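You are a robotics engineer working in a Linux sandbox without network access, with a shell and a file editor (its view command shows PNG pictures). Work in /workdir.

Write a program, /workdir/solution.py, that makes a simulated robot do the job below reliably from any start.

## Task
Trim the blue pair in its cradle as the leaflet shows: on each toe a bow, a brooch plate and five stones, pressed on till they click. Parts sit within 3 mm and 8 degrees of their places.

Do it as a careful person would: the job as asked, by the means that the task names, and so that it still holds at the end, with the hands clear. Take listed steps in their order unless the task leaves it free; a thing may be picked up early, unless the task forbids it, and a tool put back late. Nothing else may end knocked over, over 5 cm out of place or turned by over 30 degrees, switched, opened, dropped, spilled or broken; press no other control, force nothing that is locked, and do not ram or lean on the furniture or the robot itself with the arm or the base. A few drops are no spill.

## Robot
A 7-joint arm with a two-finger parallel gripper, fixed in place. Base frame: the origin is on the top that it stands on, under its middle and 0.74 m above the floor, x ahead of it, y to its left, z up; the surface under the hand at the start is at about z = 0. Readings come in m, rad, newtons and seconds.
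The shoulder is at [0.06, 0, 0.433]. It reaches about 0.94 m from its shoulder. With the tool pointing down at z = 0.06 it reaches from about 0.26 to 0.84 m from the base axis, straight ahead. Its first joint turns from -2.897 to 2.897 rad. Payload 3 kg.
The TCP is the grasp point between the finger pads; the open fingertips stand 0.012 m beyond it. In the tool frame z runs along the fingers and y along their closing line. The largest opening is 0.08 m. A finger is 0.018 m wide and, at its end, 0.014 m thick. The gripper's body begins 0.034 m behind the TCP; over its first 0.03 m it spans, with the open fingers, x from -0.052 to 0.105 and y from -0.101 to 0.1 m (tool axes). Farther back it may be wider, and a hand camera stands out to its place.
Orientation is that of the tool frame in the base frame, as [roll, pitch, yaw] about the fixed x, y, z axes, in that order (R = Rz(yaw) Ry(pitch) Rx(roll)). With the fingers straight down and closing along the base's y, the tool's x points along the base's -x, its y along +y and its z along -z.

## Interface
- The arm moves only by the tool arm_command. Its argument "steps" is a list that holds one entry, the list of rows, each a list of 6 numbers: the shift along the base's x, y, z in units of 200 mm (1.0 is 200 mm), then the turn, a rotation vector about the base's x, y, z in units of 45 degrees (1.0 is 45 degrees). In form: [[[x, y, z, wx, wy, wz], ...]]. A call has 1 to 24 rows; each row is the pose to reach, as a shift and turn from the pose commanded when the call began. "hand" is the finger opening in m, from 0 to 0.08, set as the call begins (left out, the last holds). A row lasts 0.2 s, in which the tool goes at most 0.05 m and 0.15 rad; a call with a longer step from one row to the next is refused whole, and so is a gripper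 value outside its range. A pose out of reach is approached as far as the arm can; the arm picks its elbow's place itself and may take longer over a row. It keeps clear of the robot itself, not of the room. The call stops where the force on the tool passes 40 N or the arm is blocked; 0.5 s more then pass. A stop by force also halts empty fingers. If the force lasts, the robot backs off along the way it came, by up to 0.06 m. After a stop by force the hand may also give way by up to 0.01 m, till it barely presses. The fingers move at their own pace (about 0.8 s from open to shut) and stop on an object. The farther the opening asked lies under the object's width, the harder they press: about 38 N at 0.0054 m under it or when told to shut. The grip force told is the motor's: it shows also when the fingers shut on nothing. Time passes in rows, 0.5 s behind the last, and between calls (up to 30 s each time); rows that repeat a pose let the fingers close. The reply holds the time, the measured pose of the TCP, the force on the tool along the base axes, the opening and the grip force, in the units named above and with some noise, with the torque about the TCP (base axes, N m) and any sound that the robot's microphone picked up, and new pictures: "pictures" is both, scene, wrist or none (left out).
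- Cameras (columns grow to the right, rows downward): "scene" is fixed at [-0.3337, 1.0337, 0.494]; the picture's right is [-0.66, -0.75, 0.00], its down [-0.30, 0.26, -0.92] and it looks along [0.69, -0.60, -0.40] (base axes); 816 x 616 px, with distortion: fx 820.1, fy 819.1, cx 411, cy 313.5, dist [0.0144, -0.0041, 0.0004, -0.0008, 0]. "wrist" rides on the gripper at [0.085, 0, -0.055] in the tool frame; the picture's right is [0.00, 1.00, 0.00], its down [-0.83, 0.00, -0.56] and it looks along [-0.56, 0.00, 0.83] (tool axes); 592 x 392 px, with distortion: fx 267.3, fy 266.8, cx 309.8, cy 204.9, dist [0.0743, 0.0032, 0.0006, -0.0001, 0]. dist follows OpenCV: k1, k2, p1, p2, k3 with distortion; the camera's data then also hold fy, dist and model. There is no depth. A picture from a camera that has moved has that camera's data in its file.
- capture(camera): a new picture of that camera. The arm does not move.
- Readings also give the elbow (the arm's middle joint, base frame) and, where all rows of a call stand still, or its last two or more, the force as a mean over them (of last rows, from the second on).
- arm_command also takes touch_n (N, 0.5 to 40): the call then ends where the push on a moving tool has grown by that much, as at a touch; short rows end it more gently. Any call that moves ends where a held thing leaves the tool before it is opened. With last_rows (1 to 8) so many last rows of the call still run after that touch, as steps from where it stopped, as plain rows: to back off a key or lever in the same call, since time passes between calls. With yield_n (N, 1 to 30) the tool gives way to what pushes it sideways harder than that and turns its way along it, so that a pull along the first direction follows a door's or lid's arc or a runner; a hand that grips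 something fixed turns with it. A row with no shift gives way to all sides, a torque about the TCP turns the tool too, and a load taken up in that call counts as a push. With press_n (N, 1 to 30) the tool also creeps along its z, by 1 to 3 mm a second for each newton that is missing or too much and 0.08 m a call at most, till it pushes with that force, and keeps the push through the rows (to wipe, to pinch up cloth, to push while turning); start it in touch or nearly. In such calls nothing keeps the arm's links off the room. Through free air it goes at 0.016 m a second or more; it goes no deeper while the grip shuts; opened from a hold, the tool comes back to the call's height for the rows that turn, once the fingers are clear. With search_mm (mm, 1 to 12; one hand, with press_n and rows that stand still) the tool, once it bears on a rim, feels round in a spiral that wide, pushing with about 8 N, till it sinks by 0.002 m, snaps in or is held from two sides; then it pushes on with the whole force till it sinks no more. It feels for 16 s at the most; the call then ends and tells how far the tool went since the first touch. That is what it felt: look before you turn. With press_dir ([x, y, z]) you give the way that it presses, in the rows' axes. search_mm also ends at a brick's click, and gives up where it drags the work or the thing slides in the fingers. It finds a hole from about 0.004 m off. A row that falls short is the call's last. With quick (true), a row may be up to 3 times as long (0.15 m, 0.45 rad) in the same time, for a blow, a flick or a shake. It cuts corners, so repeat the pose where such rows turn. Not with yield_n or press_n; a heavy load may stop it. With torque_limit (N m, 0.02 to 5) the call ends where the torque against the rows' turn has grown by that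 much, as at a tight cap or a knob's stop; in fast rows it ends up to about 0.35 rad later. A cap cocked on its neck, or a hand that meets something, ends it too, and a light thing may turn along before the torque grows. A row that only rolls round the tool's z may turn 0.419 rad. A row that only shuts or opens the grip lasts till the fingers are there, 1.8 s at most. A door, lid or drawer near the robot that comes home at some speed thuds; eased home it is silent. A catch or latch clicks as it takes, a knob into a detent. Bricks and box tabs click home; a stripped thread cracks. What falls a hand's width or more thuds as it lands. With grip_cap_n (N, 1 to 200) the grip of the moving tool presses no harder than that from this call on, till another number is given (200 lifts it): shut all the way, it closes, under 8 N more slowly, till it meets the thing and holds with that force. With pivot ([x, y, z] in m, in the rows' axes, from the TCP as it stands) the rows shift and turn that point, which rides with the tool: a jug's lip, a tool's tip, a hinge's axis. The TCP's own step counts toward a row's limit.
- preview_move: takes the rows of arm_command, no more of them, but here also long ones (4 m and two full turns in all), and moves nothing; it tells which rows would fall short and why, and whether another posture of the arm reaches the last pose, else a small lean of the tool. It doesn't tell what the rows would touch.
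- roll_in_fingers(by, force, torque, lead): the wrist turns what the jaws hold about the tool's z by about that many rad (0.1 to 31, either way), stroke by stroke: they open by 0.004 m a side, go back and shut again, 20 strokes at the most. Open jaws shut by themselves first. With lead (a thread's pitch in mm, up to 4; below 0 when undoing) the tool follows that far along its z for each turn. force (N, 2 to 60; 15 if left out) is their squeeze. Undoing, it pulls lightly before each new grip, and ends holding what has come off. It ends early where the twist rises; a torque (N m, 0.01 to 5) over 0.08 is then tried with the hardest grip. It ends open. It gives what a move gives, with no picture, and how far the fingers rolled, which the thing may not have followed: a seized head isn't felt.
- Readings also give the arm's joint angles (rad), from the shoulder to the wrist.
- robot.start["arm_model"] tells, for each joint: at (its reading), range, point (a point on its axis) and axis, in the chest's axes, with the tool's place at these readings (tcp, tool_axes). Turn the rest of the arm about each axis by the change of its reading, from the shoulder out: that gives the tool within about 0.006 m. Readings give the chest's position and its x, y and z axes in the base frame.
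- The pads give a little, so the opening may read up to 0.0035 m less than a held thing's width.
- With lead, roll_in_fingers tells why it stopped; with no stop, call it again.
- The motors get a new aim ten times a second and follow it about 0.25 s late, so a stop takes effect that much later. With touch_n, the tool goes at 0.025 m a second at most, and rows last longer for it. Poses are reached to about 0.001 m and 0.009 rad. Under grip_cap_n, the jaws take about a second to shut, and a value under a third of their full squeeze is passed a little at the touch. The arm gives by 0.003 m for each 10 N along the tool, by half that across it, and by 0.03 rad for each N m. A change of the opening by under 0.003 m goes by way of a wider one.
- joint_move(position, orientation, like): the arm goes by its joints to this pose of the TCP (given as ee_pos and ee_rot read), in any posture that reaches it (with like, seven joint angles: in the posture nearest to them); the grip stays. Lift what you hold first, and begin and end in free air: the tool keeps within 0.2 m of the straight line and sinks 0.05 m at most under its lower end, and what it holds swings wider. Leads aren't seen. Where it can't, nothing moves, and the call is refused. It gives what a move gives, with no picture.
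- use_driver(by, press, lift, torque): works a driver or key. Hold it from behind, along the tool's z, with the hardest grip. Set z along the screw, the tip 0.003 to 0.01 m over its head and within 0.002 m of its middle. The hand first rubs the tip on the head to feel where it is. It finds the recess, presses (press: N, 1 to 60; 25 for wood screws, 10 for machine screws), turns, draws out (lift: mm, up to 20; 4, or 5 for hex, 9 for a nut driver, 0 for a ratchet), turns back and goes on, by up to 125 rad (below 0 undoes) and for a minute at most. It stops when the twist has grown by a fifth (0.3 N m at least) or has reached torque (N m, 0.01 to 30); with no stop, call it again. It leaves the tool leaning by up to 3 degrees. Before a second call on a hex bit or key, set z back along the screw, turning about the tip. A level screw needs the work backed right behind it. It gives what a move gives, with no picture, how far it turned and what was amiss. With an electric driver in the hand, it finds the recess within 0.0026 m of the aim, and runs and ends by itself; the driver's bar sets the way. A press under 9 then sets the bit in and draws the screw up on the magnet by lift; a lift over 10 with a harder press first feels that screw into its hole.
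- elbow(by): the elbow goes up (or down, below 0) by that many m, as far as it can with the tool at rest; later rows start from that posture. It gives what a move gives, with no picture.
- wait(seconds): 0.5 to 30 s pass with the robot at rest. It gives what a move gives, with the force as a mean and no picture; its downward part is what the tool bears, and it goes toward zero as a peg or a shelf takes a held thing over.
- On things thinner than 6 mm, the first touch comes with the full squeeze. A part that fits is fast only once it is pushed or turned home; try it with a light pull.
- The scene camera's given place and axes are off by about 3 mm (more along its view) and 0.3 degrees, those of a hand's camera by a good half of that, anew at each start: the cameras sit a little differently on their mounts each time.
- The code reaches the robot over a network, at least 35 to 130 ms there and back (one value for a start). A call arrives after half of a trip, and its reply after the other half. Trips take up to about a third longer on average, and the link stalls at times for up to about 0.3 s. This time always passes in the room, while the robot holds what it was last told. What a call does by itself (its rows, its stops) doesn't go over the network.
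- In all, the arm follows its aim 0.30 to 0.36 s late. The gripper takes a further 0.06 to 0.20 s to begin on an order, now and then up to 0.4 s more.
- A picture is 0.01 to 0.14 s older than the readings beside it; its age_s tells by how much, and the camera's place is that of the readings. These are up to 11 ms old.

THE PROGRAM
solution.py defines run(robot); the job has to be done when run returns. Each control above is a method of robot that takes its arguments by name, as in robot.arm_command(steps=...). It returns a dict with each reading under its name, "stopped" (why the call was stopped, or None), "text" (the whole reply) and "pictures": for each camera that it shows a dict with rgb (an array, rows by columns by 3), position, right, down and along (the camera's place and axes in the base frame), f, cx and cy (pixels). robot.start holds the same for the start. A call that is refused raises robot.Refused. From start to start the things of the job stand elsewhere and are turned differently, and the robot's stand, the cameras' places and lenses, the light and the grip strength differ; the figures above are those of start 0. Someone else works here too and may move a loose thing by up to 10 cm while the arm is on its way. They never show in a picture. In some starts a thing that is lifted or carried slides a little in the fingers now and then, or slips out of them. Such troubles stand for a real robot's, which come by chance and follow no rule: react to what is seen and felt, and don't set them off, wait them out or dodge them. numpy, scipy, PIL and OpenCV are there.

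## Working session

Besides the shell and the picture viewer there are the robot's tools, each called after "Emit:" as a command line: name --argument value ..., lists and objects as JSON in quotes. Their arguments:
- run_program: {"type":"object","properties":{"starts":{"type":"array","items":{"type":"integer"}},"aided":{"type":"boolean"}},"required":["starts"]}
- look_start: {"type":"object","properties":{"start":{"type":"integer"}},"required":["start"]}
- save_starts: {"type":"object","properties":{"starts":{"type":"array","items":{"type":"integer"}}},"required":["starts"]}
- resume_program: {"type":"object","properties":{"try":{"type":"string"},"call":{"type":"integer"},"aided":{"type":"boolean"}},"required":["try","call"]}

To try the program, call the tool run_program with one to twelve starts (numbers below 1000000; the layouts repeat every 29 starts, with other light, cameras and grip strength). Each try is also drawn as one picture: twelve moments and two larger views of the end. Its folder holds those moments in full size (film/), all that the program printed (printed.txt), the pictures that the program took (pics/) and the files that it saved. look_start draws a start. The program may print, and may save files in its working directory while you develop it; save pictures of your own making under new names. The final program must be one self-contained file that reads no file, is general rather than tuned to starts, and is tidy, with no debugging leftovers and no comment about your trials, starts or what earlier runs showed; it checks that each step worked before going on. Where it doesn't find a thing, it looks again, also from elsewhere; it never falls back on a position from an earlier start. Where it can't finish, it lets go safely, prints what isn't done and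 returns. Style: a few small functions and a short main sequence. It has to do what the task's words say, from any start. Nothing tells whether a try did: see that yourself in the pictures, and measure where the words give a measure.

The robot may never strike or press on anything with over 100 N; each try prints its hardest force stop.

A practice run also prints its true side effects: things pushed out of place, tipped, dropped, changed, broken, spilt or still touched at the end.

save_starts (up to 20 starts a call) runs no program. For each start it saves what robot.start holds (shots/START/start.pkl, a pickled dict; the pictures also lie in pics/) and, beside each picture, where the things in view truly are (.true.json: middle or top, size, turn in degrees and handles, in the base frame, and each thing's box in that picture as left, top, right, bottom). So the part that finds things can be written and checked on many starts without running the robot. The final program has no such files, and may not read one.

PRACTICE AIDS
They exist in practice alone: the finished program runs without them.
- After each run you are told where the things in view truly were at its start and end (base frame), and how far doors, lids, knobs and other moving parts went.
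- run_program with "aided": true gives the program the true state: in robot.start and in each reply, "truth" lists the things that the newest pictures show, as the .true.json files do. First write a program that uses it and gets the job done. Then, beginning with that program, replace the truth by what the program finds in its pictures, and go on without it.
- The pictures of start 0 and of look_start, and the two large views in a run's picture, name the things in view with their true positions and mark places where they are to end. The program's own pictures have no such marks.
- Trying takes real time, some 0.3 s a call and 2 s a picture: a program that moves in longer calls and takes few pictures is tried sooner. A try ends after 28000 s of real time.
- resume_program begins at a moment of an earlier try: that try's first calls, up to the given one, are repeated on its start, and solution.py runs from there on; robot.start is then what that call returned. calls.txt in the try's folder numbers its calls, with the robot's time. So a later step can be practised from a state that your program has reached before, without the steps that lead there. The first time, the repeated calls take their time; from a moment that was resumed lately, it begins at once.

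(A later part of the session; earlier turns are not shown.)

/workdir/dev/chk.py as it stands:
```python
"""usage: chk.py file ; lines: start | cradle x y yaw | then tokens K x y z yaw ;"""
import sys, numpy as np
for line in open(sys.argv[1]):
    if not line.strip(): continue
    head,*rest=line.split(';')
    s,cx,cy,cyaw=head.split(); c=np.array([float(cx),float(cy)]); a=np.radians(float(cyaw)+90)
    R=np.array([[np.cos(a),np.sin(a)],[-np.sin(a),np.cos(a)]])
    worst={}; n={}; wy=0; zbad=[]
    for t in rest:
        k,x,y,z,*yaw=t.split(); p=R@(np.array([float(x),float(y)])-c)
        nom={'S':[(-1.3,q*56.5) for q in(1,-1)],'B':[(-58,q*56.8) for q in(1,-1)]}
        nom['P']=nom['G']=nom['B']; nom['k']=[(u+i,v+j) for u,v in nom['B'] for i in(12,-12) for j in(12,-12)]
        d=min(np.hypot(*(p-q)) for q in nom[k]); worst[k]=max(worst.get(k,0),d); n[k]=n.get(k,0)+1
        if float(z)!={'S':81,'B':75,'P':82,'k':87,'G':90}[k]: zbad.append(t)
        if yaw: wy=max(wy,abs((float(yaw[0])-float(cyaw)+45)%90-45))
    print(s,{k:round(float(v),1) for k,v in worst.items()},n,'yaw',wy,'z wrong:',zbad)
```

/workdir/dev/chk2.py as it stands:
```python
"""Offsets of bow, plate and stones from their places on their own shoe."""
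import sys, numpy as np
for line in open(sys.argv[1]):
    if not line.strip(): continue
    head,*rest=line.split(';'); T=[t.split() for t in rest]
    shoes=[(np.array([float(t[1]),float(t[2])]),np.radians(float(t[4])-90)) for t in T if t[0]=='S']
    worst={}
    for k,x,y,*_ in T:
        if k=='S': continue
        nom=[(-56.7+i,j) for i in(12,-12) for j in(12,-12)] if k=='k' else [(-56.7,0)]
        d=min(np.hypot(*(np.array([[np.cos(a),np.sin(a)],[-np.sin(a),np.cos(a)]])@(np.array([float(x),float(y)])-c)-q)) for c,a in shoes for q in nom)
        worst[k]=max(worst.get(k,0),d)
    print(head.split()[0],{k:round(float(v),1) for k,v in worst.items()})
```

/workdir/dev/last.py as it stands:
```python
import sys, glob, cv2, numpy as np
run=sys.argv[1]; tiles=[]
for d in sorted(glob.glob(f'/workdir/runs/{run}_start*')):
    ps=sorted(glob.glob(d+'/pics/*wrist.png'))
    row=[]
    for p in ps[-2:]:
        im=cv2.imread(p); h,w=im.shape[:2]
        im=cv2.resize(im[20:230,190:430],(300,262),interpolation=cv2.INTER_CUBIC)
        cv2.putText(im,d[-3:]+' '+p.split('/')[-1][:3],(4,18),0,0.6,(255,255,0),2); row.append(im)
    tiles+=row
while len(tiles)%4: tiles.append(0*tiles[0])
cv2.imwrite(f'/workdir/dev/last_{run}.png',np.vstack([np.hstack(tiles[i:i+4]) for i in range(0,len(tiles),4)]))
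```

View /workdir/runs/040_start441/film.png

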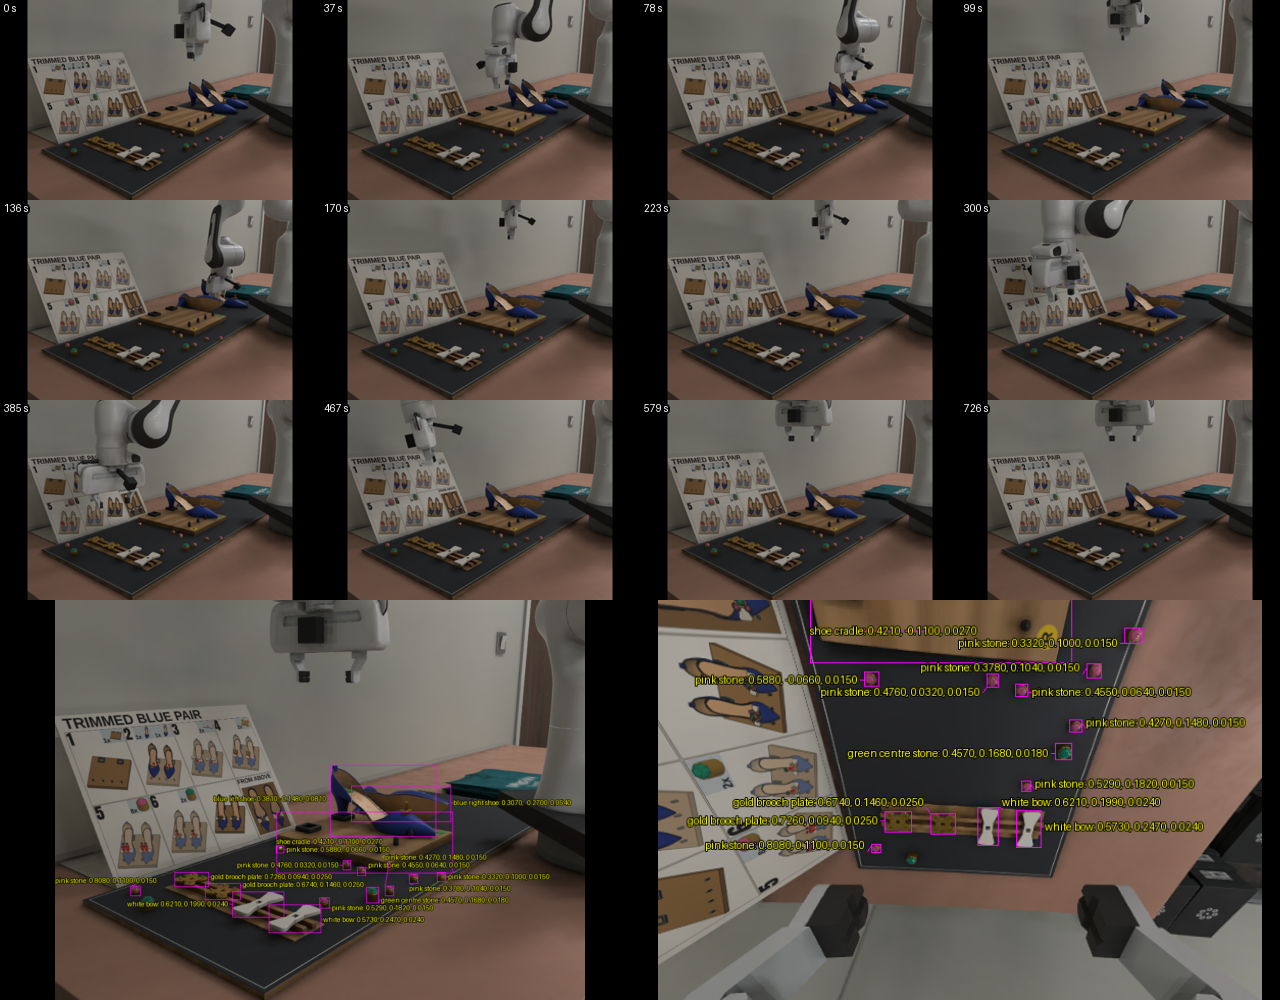

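```bash
cd /workdir && cp solution.py dev/solution_040.py && cp -r src src_040 && cat > dev/t040.txt <<'E'
436 341 278 87;S 347 333 81 -92;S 341 222 81 -93;B 403 331 75 -92;P 403 332 82 176;B 398 218 75 -92;P 398 218 82 177;k 414 319 87;k 385 207 87;k 416 343 87;k 390 320 87;G 398 218 90;k 410 230 87;k 392 344 87;k 409 206 87;k 386 231 87
437 513 -36 49;S 551 5 81 -131;S 478 -80 81 -131;B 593 -32 75 -132;P 594 -33 82 -42;B 520 -117 75 -130;P 520 -117 82 140;k 518 -100 87;k 595 -50 87;k 503 -119 87;k 611 -32 87;G 520 -117 90;k 522 -134 87;k 537 -116 87;k 577 -34 87;k 593 -16 87
438 395 -1 -171;S 340 -8 81 9;S 450 10 81 9;B 442 66 75 -171;P 330 48 82 -81;B 330 48 75 -170;P 442 66 82 -81;k 320 35 87;k 432 52 87;k 340 62 87;k 344 38 87;G 442 66 90;k 316 58 87;k 452 79 87;k 456 56 87;k 428 76 87
439 202 -372 -82;S 209 -428 81 98;S 193 -317 81 97;B 153 -437 75 98;P 153 -436 82 -170;B 137 -324 75 98;P 137 -324 82 -171;k 151 -334 87;k 143 -450 87;k 127 -338 87;k 139 -426 87;G 137 -324 90;k 124 -314 87;k 163 -422 87;k 147 -310 87;k 167 -446 87
440 375 270 -90;S 373 214 81 91;S 374 326 81 90;B 317 213 75 -89;P 317 213 82 0;B 317 326 75 -89;P 317 327 82 0;k 329 225 87;k 305 225 87;k 329 339 87;G 317 213 90;k 305 201 87;k 305 315 87;k 329 315 87;k 305 339 87;G 317 326 90
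442 375 220 -90;S 372 164 81 90;S 373 276 81 89;B 315 164 75 -89;P 315 163 82 0;B 316 277 75 -90;P 316 277 82 -2;k 303 151 87;k 303 265 87;k 304 289 87;G 316 163 90;k 303 175 87;k 327 265 87;k 327 175 87;k 328 289 87;G 316 277 90
443 413 186 179;S 357 189 81 -1;S 469 186 81 -2;B 357 245 75 179;P 357 245 82 -91;B 472 243 75 178;P 471 243 82 -91;k 484 254 87;k 460 255 87;k 345 233 87;k 459 231 87;G 471 243 90;k 345 257 87;k 369 233 87;k 483 230 87;k 369 257 87
444 375 270 -90;S 374 214 81 90;S 373 327 81 90;B 318 213 75 -89;P 317 213 82 0;B 316 327 75 -90;P 316 327 82 -90;k 305 339 87;k 304 315 87;k 305 201 87;k 328 315 87;G 316 327 90;k 329 339 87;k 329 225 87;k 305 225 87;G 318 213 90
445 375 220 -90;S 374 164 81 90;S 373 276 81 89;B 317 163 75 -90;P 318 163 82 1;B 317 278 75 -92;P 317 278 82 -1;k 305 174 87;k 329 265 87;k 329 175 87;k 305 266 87;G 317 277 90;k 306 290 87;k 306 150 87;k 330 289 87;G 317 163 90
E
python3 dev/chk.py dev/t040.txt; python3 dev/chk2.py dev/t040.txt; python3 dev/last.py 040; ls runs/040_start441/pics | head -80 | grep -v json | tr '\n' ' '; grep -v preview runs/040_start441/calls.txt | head -70 | tr '\n' ';'
```

```text
436 {'S': 2.2, 'B': 2.1, 'P': 2.1, 'k': 1.7, 'G': 2.1} {'S': 2, 'B': 2, 'P': 2, 'k': 8, 'G': 1} yaw 1.0 z wrong: []
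437 {'S': 1.2, 'B': 1.3, 'P': 1.8, 'k': 2.0, 'G': 0.5} {'S': 2, 'B': 2, 'P': 2, 'k': 8, 'G': 1} yaw 1.0 z wrong: []
438 {'S': 1.2, 'B': 0.8, 'P': 0.8, 'k': 1.3, 'G': 0.8} {'S': 2, 'B': 2, 'P': 2, 'k': 8, 'G': 1} yaw 1.0 z wrong: []
439 {'S': 0.8, 'B': 0.9, 'P': 0.6, 'k': 1.1, 'G': 0.4} {'S': 2, 'B': 2, 'P': 2, 'k': 8, 'G': 1} yaw 2.0 z wrong: []
440 {'S': 0.9, 'B': 0.8, 'P': 0.2, 'k': 0.2, 'G': 0.8} {'S': 2, 'B': 2, 'P': 2, 'k': 7, 'G': 2} yaw 1.0 z wrong: []
442 {'S': 1.8, 'B': 2.2, 'P': 2.0, 'k': 2.0, 'G': 1.0} {'S': 2, 'B': 2, 'P': 2, 'k': 7, 'G': 2} yaw 2.0 z wrong: []
443 {'S': 0.9, 'B': 1.2, 'P': 0.2, 'k': 1.3, 'G': 0.2} {'S': 2, 'B': 2, 'P': 2, 'k': 8, 'G': 1} yaw 1.0 z wrong: []
444 {'S': 0.9, 'B': 1.0, 'P': 1.0, 'k': 1.0, 'G': 1.0} {'S': 2, 'B': 2, 'P': 2, 'k': 7, 'G': 2} yaw 1.0 z wrong: []
445 {'S': 0.9, 'B': 1.2, 'P': 1.2, 'k': 1.6, 'G': 0.2} {'S': 2, 'B': 2, 'P': 2, 'k': 7, 'G': 2} yaw 2.0 z wrong: []
436 {'B': 1.1, 'P': 1.2, 'k': 1.4, 'G': 1.1}
437 {'B': 0.8, 'P': 0.8, 'k': 1.6, 'G': 0.8}
438 {'B': 1.1, 'P': 1.1, 'k': 1.4, 'G': 0.9}
439 {'B': 1.1, 'P': 0.3, 'k': 1.0, 'G': 0.3}
440 {'B': 0.7, 'P': 1.0, 'k': 1.0, 'G': 0.7}
442 {'B': 0.3, 'P': 1.0, 'k': 1.1, 'G': 1.2}
443 {'B': 1.2, 'P': 1.2, 'k': 1.5, 'G': 0.3}
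444 {'B': 1.2, 'P': 1.0, 'k': 1.0, 'G': 1.2}
445 {'B': 1.2, 'P': 1.2, 'k': 2.1, 'G': 1.0}
000_scene.png 000_wrist.png 003_wrist.png 006_wrist.png 010_wrist.png 014_wrist.png 017_wrist.png 020_wrist.png 025_wrist.png 029_wrist.png 032_wrist.png 038_wrist.png 042_wrist.png 044_wrist.png 047_wrist.png 050_wrist.png 059_wrist.png 063_wrist.png 066_wrist.png 068_wrist.png 072_wrist.png 074_wrist.png 077_wrist.png 080_wrist.png 087_wrist.png 090_wrist.png 092_wrist.png 094_wrist.png 098_wrist.png 106_wrist.png 109_wrist.png 112_wrist.png 114_wrist.png 116_wrist.png 119_wrist.png 123_wrist.png 126_wrist.png 129_wrist.png 132_wrist.png 136_wrist.png 3 4.2 s arm_command;6 7.4 s arm_command;9 10.0 s arm_command;12 27.2 s arm_command;15 32.0 s arm_command;17 36.6 s arm_command;20 40.9 s arm_command;21 44.9 s arm_command;24 47.5 s arm_command;26 67.2 s arm_command;27 69.9 s arm_command;28 71.3 s elbow;29 73.9 s joint_move;31 77.8 s arm_command;34 79.9 s arm_command;36 82.5 s arm_command;37 85.9 s arm_command;38 88.1 s arm_command;39 89.9 s arm_command;41 92.9 s arm_command;42 94.1 s arm_command;43 95.7 s arm_command;44 98.9 s arm_command;45 100.4 s joint_move;48 104.6 s arm_command;51 107.1 s arm_command;53 124.3 s arm_command;55 128.2 s arm_command;58 130.2 s arm_command;60 132.8 s arm_command;61 136.2 s arm_command;62 138.4 s arm_command;63 140.1 s arm_command;65 144.1 s arm_command;66 147.6 s arm_command;67 149.0 s arm_command;68 152.2 s arm_command;70 154.1 s arm_command;73 156.1 s arm_command;75 158.3 s arm_command;77 161.5 s arm_command;80 163.4 s arm_command;81 164.8 s arm_command;82 166.4 s arm_command;83 168.8 s arm_command;84 170.1 s joint_move;87 174.1 s arm_command;90 176.5 s arm_command;92 190.3 s arm_command;94 194.1 s arm_command;96 195.9 s arm_command;99 199.7 s arm_command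;102 201.6 s arm_command;105 203.7 s arm_command;108 205.6 s arm_command;111 211.7 s arm_command;114 213.6 s arm_command;117 215.6 s arm_command;120 217.6 s arm_command;121 218.9 s arm_command;122 220.5 s arm_command;123 223.3 s arm_command;124 225.9 s joint_move;127 231.2 s arm_command;130 236.6 s arm_command;133 240.0 s arm_command;136 243.9 s arm_command;137 247.4 s arm_command;140 251.0 s arm_command;143 254.6 s arm_command;
```

View /workdir/dev/last_040.png

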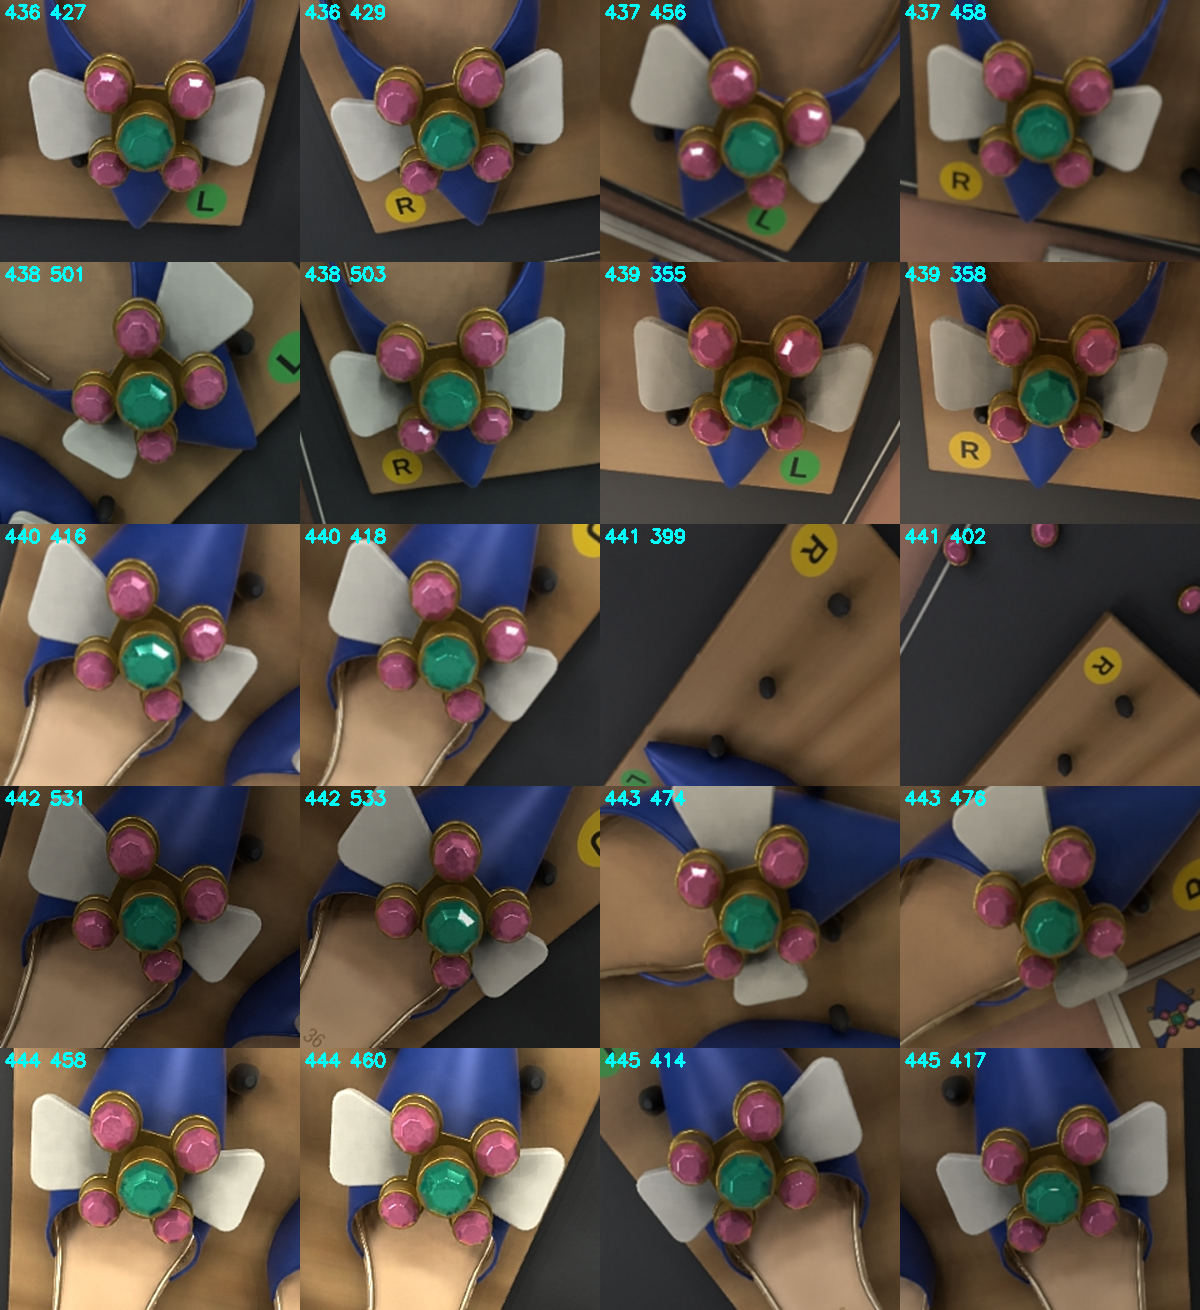

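```bash
cd /workdir && sed -n 1,560p solution.py
```

```text
"""Trim the blue pair in its cradle: shoes, bows, brooch plates, pink stones, centre stones.

Lengths are in mm and angles in degrees. A pose is a 4 x 4 matrix. The hand's frame has z up
along the fingers, y along their closing line, and the wrist camera on its -x side.
"""
from contextlib import contextmanager, suppress
from dataclasses import dataclass
from functools import cache, lru_cache
from heapq import heappop, heappush, nlargest
from itertools import islice, product
from operator import itemgetter

import cv2
import numpy as np
from scipy import ndimage
from scipy.spatial.transform import Rotation

inv = np.linalg.inv
norm = np.linalg.norm


class Setback(Exception):
    """A step did not work out."""


class NoRoom(Setback):
    """The hand has no free way to do something."""


# ---------------------------------------------------------------- poses and solids

def pose(x=0.0, y=0.0, z=0.0, yaw=0.0, pitch=0.0, roll=0.0):
    turn = Rotation.from_euler('ZYX', [yaw, pitch, roll], degrees=True)
    return frame(turn.as_matrix(), (x, y, z))


def frame(axes, origin):
    place = np.eye(4)
    place[:3, :3], place[:3, 3] = axes, origin
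    return place


def apply(place, points):
    return np.asarray(points) @ place[:3, :3].T + place[:3, 3]


def raised(place, height):
    return frame(place[:3, :3], place[:3, 3] + (0, 0, height))


def angles(place):
    """Yaw, pitch and roll."""
    return Rotation.from_matrix(place[:3, :3]).as_euler('ZYX', degrees=True)


def heading(place):
    return np.degrees(np.arctan2(-place[0, 1], place[1, 1]))


def tilt(place):
    return np.degrees(np.arccos(np.clip(place[2, 2], -1, 1)))


def turn_between(start, end):
    return Rotation.from_matrix(end[:3, :3] @ start[:3, :3].T).as_rotvec(degrees=True)


def apart(one, other):
    """Distance as seen from above."""
    return norm(one[:2, 3] - other[:2, 3])


def blend(start, end, share):
    turn = Rotation.from_rotvec(share * turn_between(start, end), degrees=True).as_matrix()
    return frame(turn @ start[:3, :3], start[:3, 3] + share * (end[:3, 3] - start[:3, 3]))


def wrapped(angle, low=-180.0):
    return (angle - low) % 360 + low


def box(x, y, z, rounding=0.0):
    """A box by its three ranges; rounding widens it all round in plan."""
    ranges = np.array([x, y, z], float)
    return np.r_[ranges.mean(1), np.ptp(ranges, axis=1) / 2, rounding]


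def pillar(x, y, radius, z):
    return box((x, x), (y, y), z, radius)


def gaps(boxes, points):
    """How far each point keeps from each box, in plan and in height; negative inside."""
    gap = np.abs(points[..., None, :] - boxes[:, :3]) - boxes[:, 3:6]
    plan = gap[..., :2]
    plan = norm(np.maximum(plan, 0), axis=-1) + np.minimum(plan.max(-1), 0) - boxes[:, 6]
    return plan, gap[..., 2]


def corners_of(block):
    """Points round the lower and upper rim of a box."""
    turns = np.radians(np.arange(15, 360, 30))
    outward = np.c_[np.cos(turns), np.sin(turns), 0 * turns]
    rim = np.sign(outward) * block[3:6] + outward * block[6]
    return block[:3] + np.vstack([rim + (0, 0, side * block[5]) for side in (-1, 1)])


def skin(boxes, spacing):
    """Points that cover the faces of boxes."""
    points = []
    for block in boxes:
        half = block[3:6] + (block[6], block[6], 0)
        ticks = [np.linspace(-1, 1, int(np.ceil(2 * size / spacing)) + 1) for size in half]
        grid = np.array(list(product(*ticks)))
        grid = grid[np.abs(grid).max(1) == 1]
        if block[6]:
            grid[:, :2] /= np.maximum(norm(grid[:, :2], axis=1, keepdims=True), 1)
        points.append(block[:3] + grid * half)
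    return np.vstack(points)


# ---------------------------------------------------------------- seeing outlines

# Weights on red, green and blue that set a colour off against what lies around it.
GOLD, YELLOW, PINK, GREEN = (0, 6, -9), (3, 1.5, -6.5), (3, -7.5, 4.5), (-3.3, 3.3, 0)
BLUE, WOOD, WHITE, DARK = (-3, 0, 3), (3, 0, -3), (0, 2.5, 2.5), (-1.2, -1.2, -1.2)


def outline(corners, colour, spacing, side=(0, 0), closed=True):
    """Points along the rim of a coloured face that lies to the left of the corners' run.

    A row holds the point, the outward normal, the colour, and how far outward and upward
    the side face runs that shares this colour.
    """
    corners = np.array(corners, float)
    ends = np.roll(corners, -1, 0) if closed else corners[1:]
    rows = []
    for start, end in zip(corners, ends):
        along = end - start
        count = max(1, round(norm(along) / spacing))
        normal = np.array([along[1], -along[0], 0]) / norm(along[:2])
        rows += [np.r_[start + along * (i + 0.5) / count, normal, colour, side]
                 for i in range(count)]
    return np.array(rows)


def rectangle(x, y, z, length, width):
    return [(x + a * length / 2, y + b * width / 2, z)
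            for a, b in ((1, -1), (1, 1), (-1, 1), (-1, -1))]


def arc(x, y, z, radius, start=0, end=345, count=24):
    return [(x + radius * np.cos(a), y + radius * np.sin(a), z)
            for a in np.radians(np.linspace(start, end, count))]


def moved(shape, place):
    return np.c_[apply(place, shape[:, :3]), shape[:, 3:6] @ place[:3, :3].T, shape[:, 6:]]


def contrast(inside, outside, colour):
    """About 1 or more where the inside has that colour and the outside has not."""
    return ((inside - outside) * colour).sum(-1) / ((inside + outside).sum(-1) / 3 + 20)


class View:
    """A picture with the pose of its camera (x right, y down, z along)."""

    def __init__(self, picture, eye=None):
        self.eye = self.given_eye(picture) if eye is None else eye
        self.rgb = cv2.GaussianBlur(picture['rgb'].astype(np.float32), (0, 0), 0.6)
        self.focal = np.array([picture['f'], picture.get('fy', picture['f'])])
        self.centre = np.array([picture['cx'], picture['cy']])
        self.lens = picture.get('dist', np.zeros(5))

    @staticmethod
    def given_eye(picture):
        axes = np.array([picture['right'], picture['down'], picture['along']]).T
        return frame(Rotation.from_matrix(axes).as_matrix(), 1000 * np.array(picture['position']))

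    def project(self, points):
        seen = apply(inv(self.eye), points)
        x, y = np.moveaxis(seen[..., :2] / np.maximum(seen[..., 2:], 1), -1, 0)
        k1, k2, p1, p2, k3 = self.lens
        r2 = np.minimum(x * x + y * y, 3)
        gain = 1 + r2 * (k1 + r2 * (k2 + r2 * k3)) + 2 * (p1 * y + p2 * x)
        return np.stack([x * gain + p2 * r2, y * gain + p1 * r2], -1) * self.focal + self.centre

    def colours(self, pixels):
        """The colours at an array of pixel places; nan outside the picture."""
        return cv2.remap(self.rgb, pixels.astype(np.float32), None, cv2.INTER_LINEAR,
                         borderValue=(np.nan,) * 3)

    def hide(self, points):
        """Blank what a convex body covers."""
        corners = np.clip(self.project(points), -5000, 5000).astype(np.int32)
        mask = np.zeros(self.rgb.shape[:2], np.uint8)
        cv2.fillConvexPoly(mask, cv2.convexHull(corners), 1)
        self.rgb[mask > 0] = np.nan


def plan_grid(about, reach, step):
    """Points of a level grid that reaches so far along a pose's x and y."""
    ticks = [step * np.arange(-(size // step), size // step + 1) for size in reach]
    return apply(about, np.stack(np.meshgrid(*ticks, 0, indexing='ij'), -1)[:, :, 0])


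def peaks(score, spacing, least):
    """The cells of a score's local maxima, best first."""
    cells = np.argwhere((score == ndimage.maximum_filter(score, spacing)) & (score > least))
    return sorted(map(tuple, cells), key=lambda cell: -score[cell])


def scan(view, shape, about, reach, step, yaws, least, close=False):
    """Level poses within reach of a pose where the picture shows a shape, as (score, pose)."""
    shape = shape[::1 + len(shape) // 90]
    rim = int(norm(shape[:, :2], axis=1).max() / step) + 3
    grid = plan_grid(about, np.add(reach, (rim + 0.01) * step), step)
    rows, columns = np.subtract(grid.shape[:2], 2 * rim)

    @cache
    def layer(level, colour):
        rgb = view.colours(view.project(grid + (0, 0, level * step)))
        rgb = (rgb[:-1, :-1] + rgb[1:, :-1] + rgb[:-1, 1:] + rgb[1:, 1:]) / 4
        return np.stack([rgb @ np.float32(colour), rgb.mean(-1) + 10])

    @lru_cache(150)
    def edges(level, colour, across):
        inside = layer(level, colour)
        outside = np.roll(inside, across, (1, 2))
        return np.nan_to_num(np.clip((inside[0] - outside[0]) / (inside[1] + outside[1]), -1, 1))

    best, best_yaw = np.full((rows, columns), -1.0), np.zeros((rows, columns))
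    for yaw in yaws:
        turned = moved(shape, pose(yaw=yaw))
        if close:
            turned[:, :3] = silhouette(turned, apply(inv(about), view.eye[:3, 3]))
        layers = [(round(row[2] / step), tuple(row[6:9])) for row in turned.tolist()]
        inner, outer = (np.floor(turned[:, :2] / step + side * turned[:, 3:5]).astype(int) + rim
                        for side in (-1.4, 1.4))
        score = np.zeros((rows, columns), np.float32)
        for key, (i, j), across in zip(layers, inner.tolist(), (inner - outer).tolist()):
            score += edges(*key, tuple(across))[i:i + rows, j:j + columns]
        best_yaw[score > best] = yaw
        best = np.maximum(best, score)
    best /= len(shape)
    return [(best[i, j], pose(*grid[i + rim, j + rim], heading(about) + best_yaw[i, j]))
            for i, j in peaks(best, rim, least)]


def spots(view, colour, about, reach, least):
    """Where the picture shows a speck of a colour on a level, as (score, pose)."""
    grid = plan_grid(about, reach, 2.0)
    rgb = cv2.GaussianBlur(view.colours(view.project(grid)), (5, 5), 1.0)
    ring = np.round(arc(0, 0, 0, 7, 0, 330, 12))[:, :2].astype(int)
    rises = [contrast(rgb, np.roll(rgb, shift, (0, 1)), np.float32(colour)) for shift in ring]
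    score = np.sort(np.nan_to_num(rises), 0)[2]
    return [(score[cell], pose(*grid[cell])) for cell in peaks(score, 9, least)]


def silhouette(shape, eye):
    """The rim's points, or those across the side face where these stand farther out."""
    sight = eye - shape[:, :3]
    ahead = (sight * shape[:, 3:6]).sum(1)
    farther = shape[:, 9] * sight[:, 2] > shape[:, 10] * ahead
    side = shape[:, 9:10] * shape[:, 3:6] + shape[:, 10:] * (0, 0, 1)
    return shape[:, :3] + farther[:, None] * side


def find_edges(view, shape, place, reach):
    """Pair a placed shape's silhouette with the edges that the picture shows within reach of it.

    Gives the points that have an edge, the edges' pixels and normals, and the count in view.
    """
    eye = apply(inv(place), view.eye[:3, 3])
    points = silhouette(shape, eye)
    pixels = view.project(apply(place, points))
    along = view.project(apply(place, points + np.cross(shape[:, 3:6], (0, 0, 0.1)))) - pixels
    normals = along[:, ::-1] * (1, -1) / norm(along, axis=1, keepdims=True)
    span = np.clip(reach * view.focal[0] / norm(eye), 2, 16)
    offsets = np.arange(-np.ceil(span) - 1.5, np.ceil(span) + 1.6, 0.5)
    profile = view.colours(pixels[:, None] + offsets[:, None] * normals[:, None])
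    strength = contrast(profile[:, :-4], profile[:, 4:], shape[:, None, 6:9])
    in_view = np.isfinite(strength).all(1)
    rise = ((profile[:, :-4] - profile[:, 4:]) * shape[:, None, 6:9]).sum(-1)
    offsets, rows = offsets[2:-2], np.arange(len(shape))
    crest = (rise[:, 1:-1] >= rise[:, :-2]) & (rise[:, 1:-1] > rise[:, 2:])
    merit = crest * strength[:, 1:-1] * (1 - 0.5 * (offsets[1:-1] / span) ** 2)
    peak = 1 + np.nan_to_num(merit).argmax(1)
    keep = in_view & crest[rows, peak - 1] & (strength[rows, peak] > 0.22)
    before, at, after = (rise[rows, peak + k][keep] for k in (-1, 0, 1))
    shift = offsets[peak[keep]] + 0.25 * (before - after) / (before - 2 * at + after)
    return points[keep], pixels[keep] + shift[:, None] * normals[keep], normals[keep], in_view.sum()


def settle(misfit, step):
    """One robust Gauss-Newton update of parameters that are expected near 0, within about 1."""
    miss = misfit(step)
    slope = np.array([(misfit(step + nudge) - miss) / 1e-3 for nudge in 1e-3 * np.eye(len(step))])
    change = np.zeros(len(step))
    for scale in (8, 4, 2, 1, 0.7, 0.7):
        weighted = slope / (1 + ((miss + change @ slope) / scale) ** 2)
        change = np.linalg.solve(weighted @ slope.T + np.eye(len(step)), -weighted @ miss - step)
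    return step + change


def fit(shape, place, views, slack, reach=3.0, mount_slack=()):
    """Lay a shape on the edges that the views show; gives its pose and the share that matches.

    slack is how far each of pose()'s arguments may be off. With mount_slack the cameras'
    common mounting error is fitted too, and the views are corrected by it.
    """
    slack = np.r_[slack, np.zeros(6 - len(slack)), mount_slack]
    eyes = [view.eye for view in views]

    def misfit(step):
        change = step * slack
        trial, mount = place @ pose(*change[:6]), pose(*change[6:])
        misses = []
        for view, eye, (points, pixels, normals, _) in zip(views, eyes, edges):
            view.eye = eye @ mount
            misses.append(((view.project(apply(trial, points)) - pixels) * normals).sum(1))
        return np.concatenate(misses)

    step, fitted = np.zeros(len(slack)), place
    for share in (1, 0.6, 0.3, 0.3):
        edges = [find_edges(view, shape, fitted, share * reach) for view in views]
        step = settle(misfit, step)
        fitted, misses = place @ pose(*(step * slack)[:6]), misfit(step)
    in_view = max(sum(found[3] for found in edges), len(shape) * len(views) / 3)
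    return fitted, (np.abs(misses) < 1.2).sum() / in_view


# ---------------------------------------------------------------- the things of the job

@dataclass(eq=False)
class Kind:
    """What a sort of thing looks like and takes up, in a frame at the middle of its underside."""
    name: str
    shape: np.ndarray
    solid: list
    symmetry: int = 360     # the turn after which it looks the same
    step: float = 2.0       # grid on which it is looked for

    def __post_init__(self):
        self.solid = np.array(self.solid)
        self.corners = np.array([corners_of(block) for block in self.solid])
        self.radius = norm(self.shape[:, :2], axis=1).max()
        self.height = self.corners[..., 2].max()

    @property
    def yaws(self):
        return np.arange(0, self.symmetry, min(15, 1.5 * np.degrees(self.step / self.radius)))

    @property
    def turns(self):
        return [pose(yaw=yaw) for yaw in range(0, 360, self.symmetry)]


@dataclass(eq=False)
class Part(Kind):
    holds: tuple = ()       # (cost, pose of the fingertips, width between them, greatest lean)
    travel: float = 0.0     # way from meeting its post, pin or socket until it is seated
    push: float = 10.0      # force that seats it, N
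    fallen: tuple = ()      # (shape, yaws, pose) of the other ways in which it comes to rest


def shoe_kind(name, outward, sticker):
    """The frame lies under the post, with x towards the heel."""
    throat = [(45.3, -33.2, 24.2), (33.4, -31.9, 28.6), (22.3, -24.4, 36.7), (13.4, -11.7, 42.8),
              (10.6, -0.4, 43.8), (13.4, 10.3, 42.4), (20.8, 21.5, 37.7), (30.2, 29.5, 30.2),
              (41.2, 33.7, 23.7), (50.4, 34, 20.7)]
    throat = [(x, outward * y, z) for x, y, z in throat[::outward]]
    label = [(x, y, z + 0.3 * (x - 141.9)) for x, y, z in arc(141.9, outward * 0.9, 62.5, 11)]
    shape = np.vstack([outline(rectangle(0, 0, 44.5, 15.5, 21.5), GOLD, 2.4, side=(0, -5)),
                       outline(label, sticker, 3), outline(throat, BLUE, 4, closed=False)])
    profile = ((-67, -52, 12, 18), (-52, -38, 18, 24), (-38, -25, 23, 29), (-25, -9, 32, 39),
               (-9, 16, 37, 44.5), (16, 85, 38, 40), (85, 112, 28, 56), (112, 140, 30, 78),
               (140, 165, 29, 98), (165, 183, 23, 110))
    solid = [box((start, end), (-side, side), (0, top)) for start, end, side, top in profile]
    holds = [(cost, pose(x, outward * y, z, -0.8 * outward, lean), width, 0)
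             for cost, x, y, z, lean, width in ((0, 86, 3.3, 20, 0, 50), (4, 88, 3.3, 26, 0, 50),
                                                (9, 86, 3.3, 24, -8, 50), (15, 142, 1, 68, 0, 57))]
    return Part(name, shape, solid + [box((-3, 3), (-3, 3), (0, 59.5))], step=3.0, holds=holds,
                travel=18.0)


def bow_kind():
    quarter = [(7.9, 0), (7.9, 8.5), (7.3, 8.6), (14.1, 30.9), (14.2, 33.4), (13, 36), (9.4, 37)]
    half = quarter + [(-x, y) for x, y in quarter[:0:-1]]
    rim = [(side * x, side * y, 6) for side in (1, -1) for x, y in half]
    solid = [box((-7.5, 7.5), (-9, 9), (0, 6)), box((-11, 11), (-22, 22), (0, 6))]
    solid += [box((-14, 14), sorted((side * 22, side * 37)), (0, 6)) for side in (1, -1)]
    holds = [(0, pose(z=1.2, yaw=90), 15, 22), (12, pose(z=1.2), 74, 15)]
    holds += [(30, pose(0, y, 1.2, 90), 28, 22) for y in (32, -32)]
    return Part('bow', outline(rim, WHITE, 2, side=(0, -4.6)), solid, symmetry=180, holds=holds,
                travel=14.5)


def plate_kind():
    lobe = outline(arc(12.1, 12.1, 3, 7.6, -90, 180, 18), GOLD, 2, side=(0, -3.3), closed=False)
    flank = outline([(11.8, -4.5, 3), (11.8, 4.5, 3)], GOLD, 2, side=(0, -3.3), closed=False)
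    shape = np.vstack([moved(np.vstack([lobe, flank]), pose(yaw=yaw)) for yaw in range(0, 360, 90)])
    solid = [pillar(x, y, radius, (0, top)) for x, y in PINS for radius, top in ((7.5, 3), (2, 8))]
    solid.append(box((-12, 12), (-12, 12), (0, 3)))
    holds = [(0, pose(z=-2.5), 37, 0), (8, pose(z=0.6), 37, 0), (6, pose(z=-3, yaw=45), 49, 32)]
    return Part('brooch plate', shape, solid, symmetry=90, step=1.5, holds=holds, travel=8.5)


def lying_shape(colour, girth, cup, gem):
    """A stone on its side, with the gem towards x and the frame under the middle of the cup."""
    def rim(x, radius, way):
        return [(x, way * y, z) for z, y, _ in arc(girth, 0, 0, radius, -74, 74, 6)]

    base, mouth = rim(-cup / 2, girth, -1), rim(cup / 2, girth, 1)
    girdle, table = rim(cup / 2, gem, -1), rim(cup / 2 + 0.53 * gem, 0.55 * gem, 1)
    runs = (([mouth[-1], *base, mouth[0]], GOLD), ([girdle[-1], *table, girdle[0]], colour),
            (mouth, GOLD), (girdle, colour))
    edges = [outline(run, tint, girth / 5, closed=False) for run, tint in runs]
    for edge in edges[:2]:
        edge[:, 10] = 2 * (girth - edge[:, 2])
    return np.vstack(edges)


def upturned_shape(girth, cup, bore, rest):
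    """A stone that rests on its gem and shows its bore."""
    rim = arc(0, 0, 0, girth, -83, 83, 12) + arc(0, 0, cup, girth, 97, 263, 12)
    return np.vstack([outline(apply(rest, run)[::-1], colour, girth / 4)
                      for run, colour in ((rim, GOLD), (arc(0, 0, 0, bore, 0, 330, 12), DARK))])


def stone_kind(name, colour, girth, cup, height, gem, bore, travel, holds):
    """A gem in a gold cup of some radius and height, with a bore underneath."""
    girdle = outline(arc(0, 0, cup, gem, 0, 350, 36), colour, gem, side=(-0.15 * gem, 0.38 * gem))
    on_head = np.vstack([outline(arc(0, 0, height, girth), GOLD, girth, side=(0, -cup)),
                         outline(arc(0, 0, height, bore), DARK, bore)])
    on_facet = pose(-0.37 * cup, 0, 0.73 * girth + 0.68 * cup, pitch=133)
    yaws = range(0, 360, 15)
    fallen = [(lying_shape(colour, girth, cup, gem), yaws, pose(-cup / 2, 0, girth, pitch=90)),
              (upturned_shape(girth, cup, bore, on_facet), yaws, on_facet),
              (on_head, [0], pose(z=height, pitch=180))]
    return Part(name, girdle, [pillar(0, 0, girth, (0, height))], symmetry=15, step=gem / 4,
                holds=[(0, tips, 2 * girth, 45) for tips in holds], travel=travel, push=20.0,
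                fallen=fallen)


def cradle_kind():
    """x points from the toes to the heels, y to the right shoe's side."""
    faces = [outline(arc(*spot, 11), colour, 6) for spot, colour in zip(STICKERS, (GREEN, YELLOW))]
    faces.append(outline(rectangle(0, 0, 18, 260, 230), WOOD, 12, side=(0, -18)))
    solid = [box((-130, 130), (-115, 115), (0, 18))]
    for y in (57.5, -57.5):
        faces.append(outline(rectangle(97, y, 26, 38, 38), DARK, 6, side=(0, -8)))
        solid.append(box((78, 116), (y - 19, y + 19), (0, 26)))
    solid += [pillar(-87.3, y, 5, (0, 36)) for y in (-85, -26.7, 26.7, 85)]
    return Kind('cradle', np.vstack(faces), solid, step=4.0)


def mat_kind():
    """x points away from the robot. Long edges that run on past the corners count against it."""
    faces = [outline(rectangle(0, 0, MAT_TOP, 380, 972), BLUE, 15)]
    for side, (start, end) in product((1, -1), ((500, 650), (-650, -500))):
        run = [(side * 190, side * start, MAT_TOP), (side * 190, side * end, MAT_TOP)]
        faces.append(outline(run, WOOD, 15, closed=False))
    return Kind('mat', np.vstack(faces), [box((-190, 190), (-486, 486), (-50, MAT_TOP))],
                symmetry=180, step=8.0)


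def leaflet_kind():
    """The frame lies at the middle of its foot; it leans back along x, towards a wall."""
    rim = [(60, 210, 104), (0, 210, 0), (0, -210, 0), (60, -210, 104)]
    sides = [outline(rim[k:k + 2], (-3, 0, 4), 5, closed=False) for k in (0, 2)]
    solid = [box((x, 220), (-213, 213), (0, 1.73 * x + 9)) for x in range(0, 155, 5)]
    return Kind('leaflet', np.vstack(sides + [outline(rim[1:3], WHITE, 15, closed=False)]),
                solid + [box((200, 400), (-2000, 2000), (0, 2000))], step=4.0)


PINS = ((12, 12), (-12, 12), (-12, -12), (12, -12))
SHOE_SLOTS = [pose(-58, 56.8 * side, 18, -0.4 * side) for side in (-1, 1)]
STICKERS = ((-113, -92, 18), (-113, 92, 18))
MAT_TOP = 9.0
RACK = Kind('rack', outline(rectangle(0, 0, 3, 270, 55), WOOD, 6, side=(0, -3)),
            [box((-137, 137), (-28, 28), (0, 3)), box((-137, 137), (-11.5, 11.5), (0, 12))],
            symmetry=180, step=3.0)
MAT, LEAFLET, CRADLE = mat_kind(), leaflet_kind(), cradle_kind()
LEFT_SHOE, RIGHT_SHOE = shoe_kind('left shoe', -1, GREEN), shoe_kind('right shoe', 1, YELLOW)
BOW, PLATE = bow_kind(), plate_kind()
PINK_STONE = stone_kind('pink stone', PINK, girth=6.5, cup=7.9, height=11, gem=5.75, bore=2.4,
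                        travel=4.5, holds=[pose(3, 0, 2), pose(-3, 0, 2)])
GREEN_STONE = stone_kind('centre stone', GREEN, girth=9, cup=14, height=19, gem=7.7, bore=4.2,
                         travel=7.0, holds=[pose(z=11.7)])
SHOES, FLATS, STONES = (LEFT_SHOE, RIGHT_SHOE), (BOW, PLATE), (PINK_STONE, GREEN_STONE)


@dataclass(eq=False)
class Thing:
    """A thing that lies loose, or rides on a parent: the cradle, another part or the arm."""
    kind: Kind
    local: np.ndarray
    parent: object = None
    score: float = 1.0      # how clearly it was seen

    @property
    def place(self):
        return self.local if self.parent is None else self.parent.place @ self.local

    @property
    def middle(self):
        return apply(self.place, self.kind.solid[:, :3].mean(0))

    def seen_at(self, place):
        self.local = place if self.parent is None else inv(self.parent.place) @ place

    def hand_to(self, parent):
        place, self.parent = self.place, parent
        self.seen_at(place)


# ---------------------------------------------------------------- the arm

SHOULDER = np.array([60.0, 0.0, 433.0])
STRETCH = (217.0, 716.0)    # least and greatest distance from the shoulder to the wrist
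UPPER_ARM, FOREARM = 326.6, 392.8
LEAST_BEND = -27.0          # of the hand against the forearm
TWIST = (-142.0, 232.0)     # range of the hand's yaw against the arm's direction
EASY_TWIST = (-95.0, 185.0)
TIP = 12.3                  # the fingertips stand this far beyond the hand's origin
GIVE = np.array([0.15, 0.15, 0.3])  # mm per N
FINGER = np.vstack([skin([box((-9, 9), (0, 14), (-TIP, 8))], 4.5),
                    skin([box((-11, 11), (4, 28), (14, 34))], 10)])
BODY = np.vstack([skin([box((-23, 23), (-102, 102), (33, 110)), box((23, 53), (-26, 26), (43, 85)),
                        box((-103, -70), (-26, 26), (45, 90)),
                        box((-115, -100), (-26, 26), (63, 90))], 16),
                  skin([pillar(0, 0, 52, (110, 160)), pillar(0, 0, 100, (160, 260))], 35)])


def fingers(opening):
    finger = FINGER + (0, opening / 2, 0)
    return finger, finger * (1, -1, 1)


def wrist_point(hand):
    """Where the wrist's axes cross, measured from the shoulder."""
    up = hand[:3, 2]
    flange = hand[:3, 3] + 207 * up - SHOULDER
    outward = flange * (1, 1, 0)
    outward -= up * (outward @ up)
    return flange - 88 * outward / norm(outward)


def overreach(hand):
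    """1 where a pose is too far for the arm, -1 where it is too near, else 0."""
    wrist = wrist_point(hand)
    stretch = norm(wrist)
    if not STRETCH[0] <= stretch <= STRETCH[1]:
        return np.sign(stretch - STRETCH[0])
    corner = np.arccos((stretch ** 2 + FOREARM ** 2 - UPPER_ARM ** 2) / (2 * stretch * FOREARM))
    forearm = np.degrees(np.arccos(wrist[2] / stretch) + corner) + 12.1
    lean = np.degrees(np.arcsin(hand[:2, 2] @ wrist[:2] / norm(wrist[:2])))
    return -1 if 180 + lean - forearm < LEAST_BEND else 0
```

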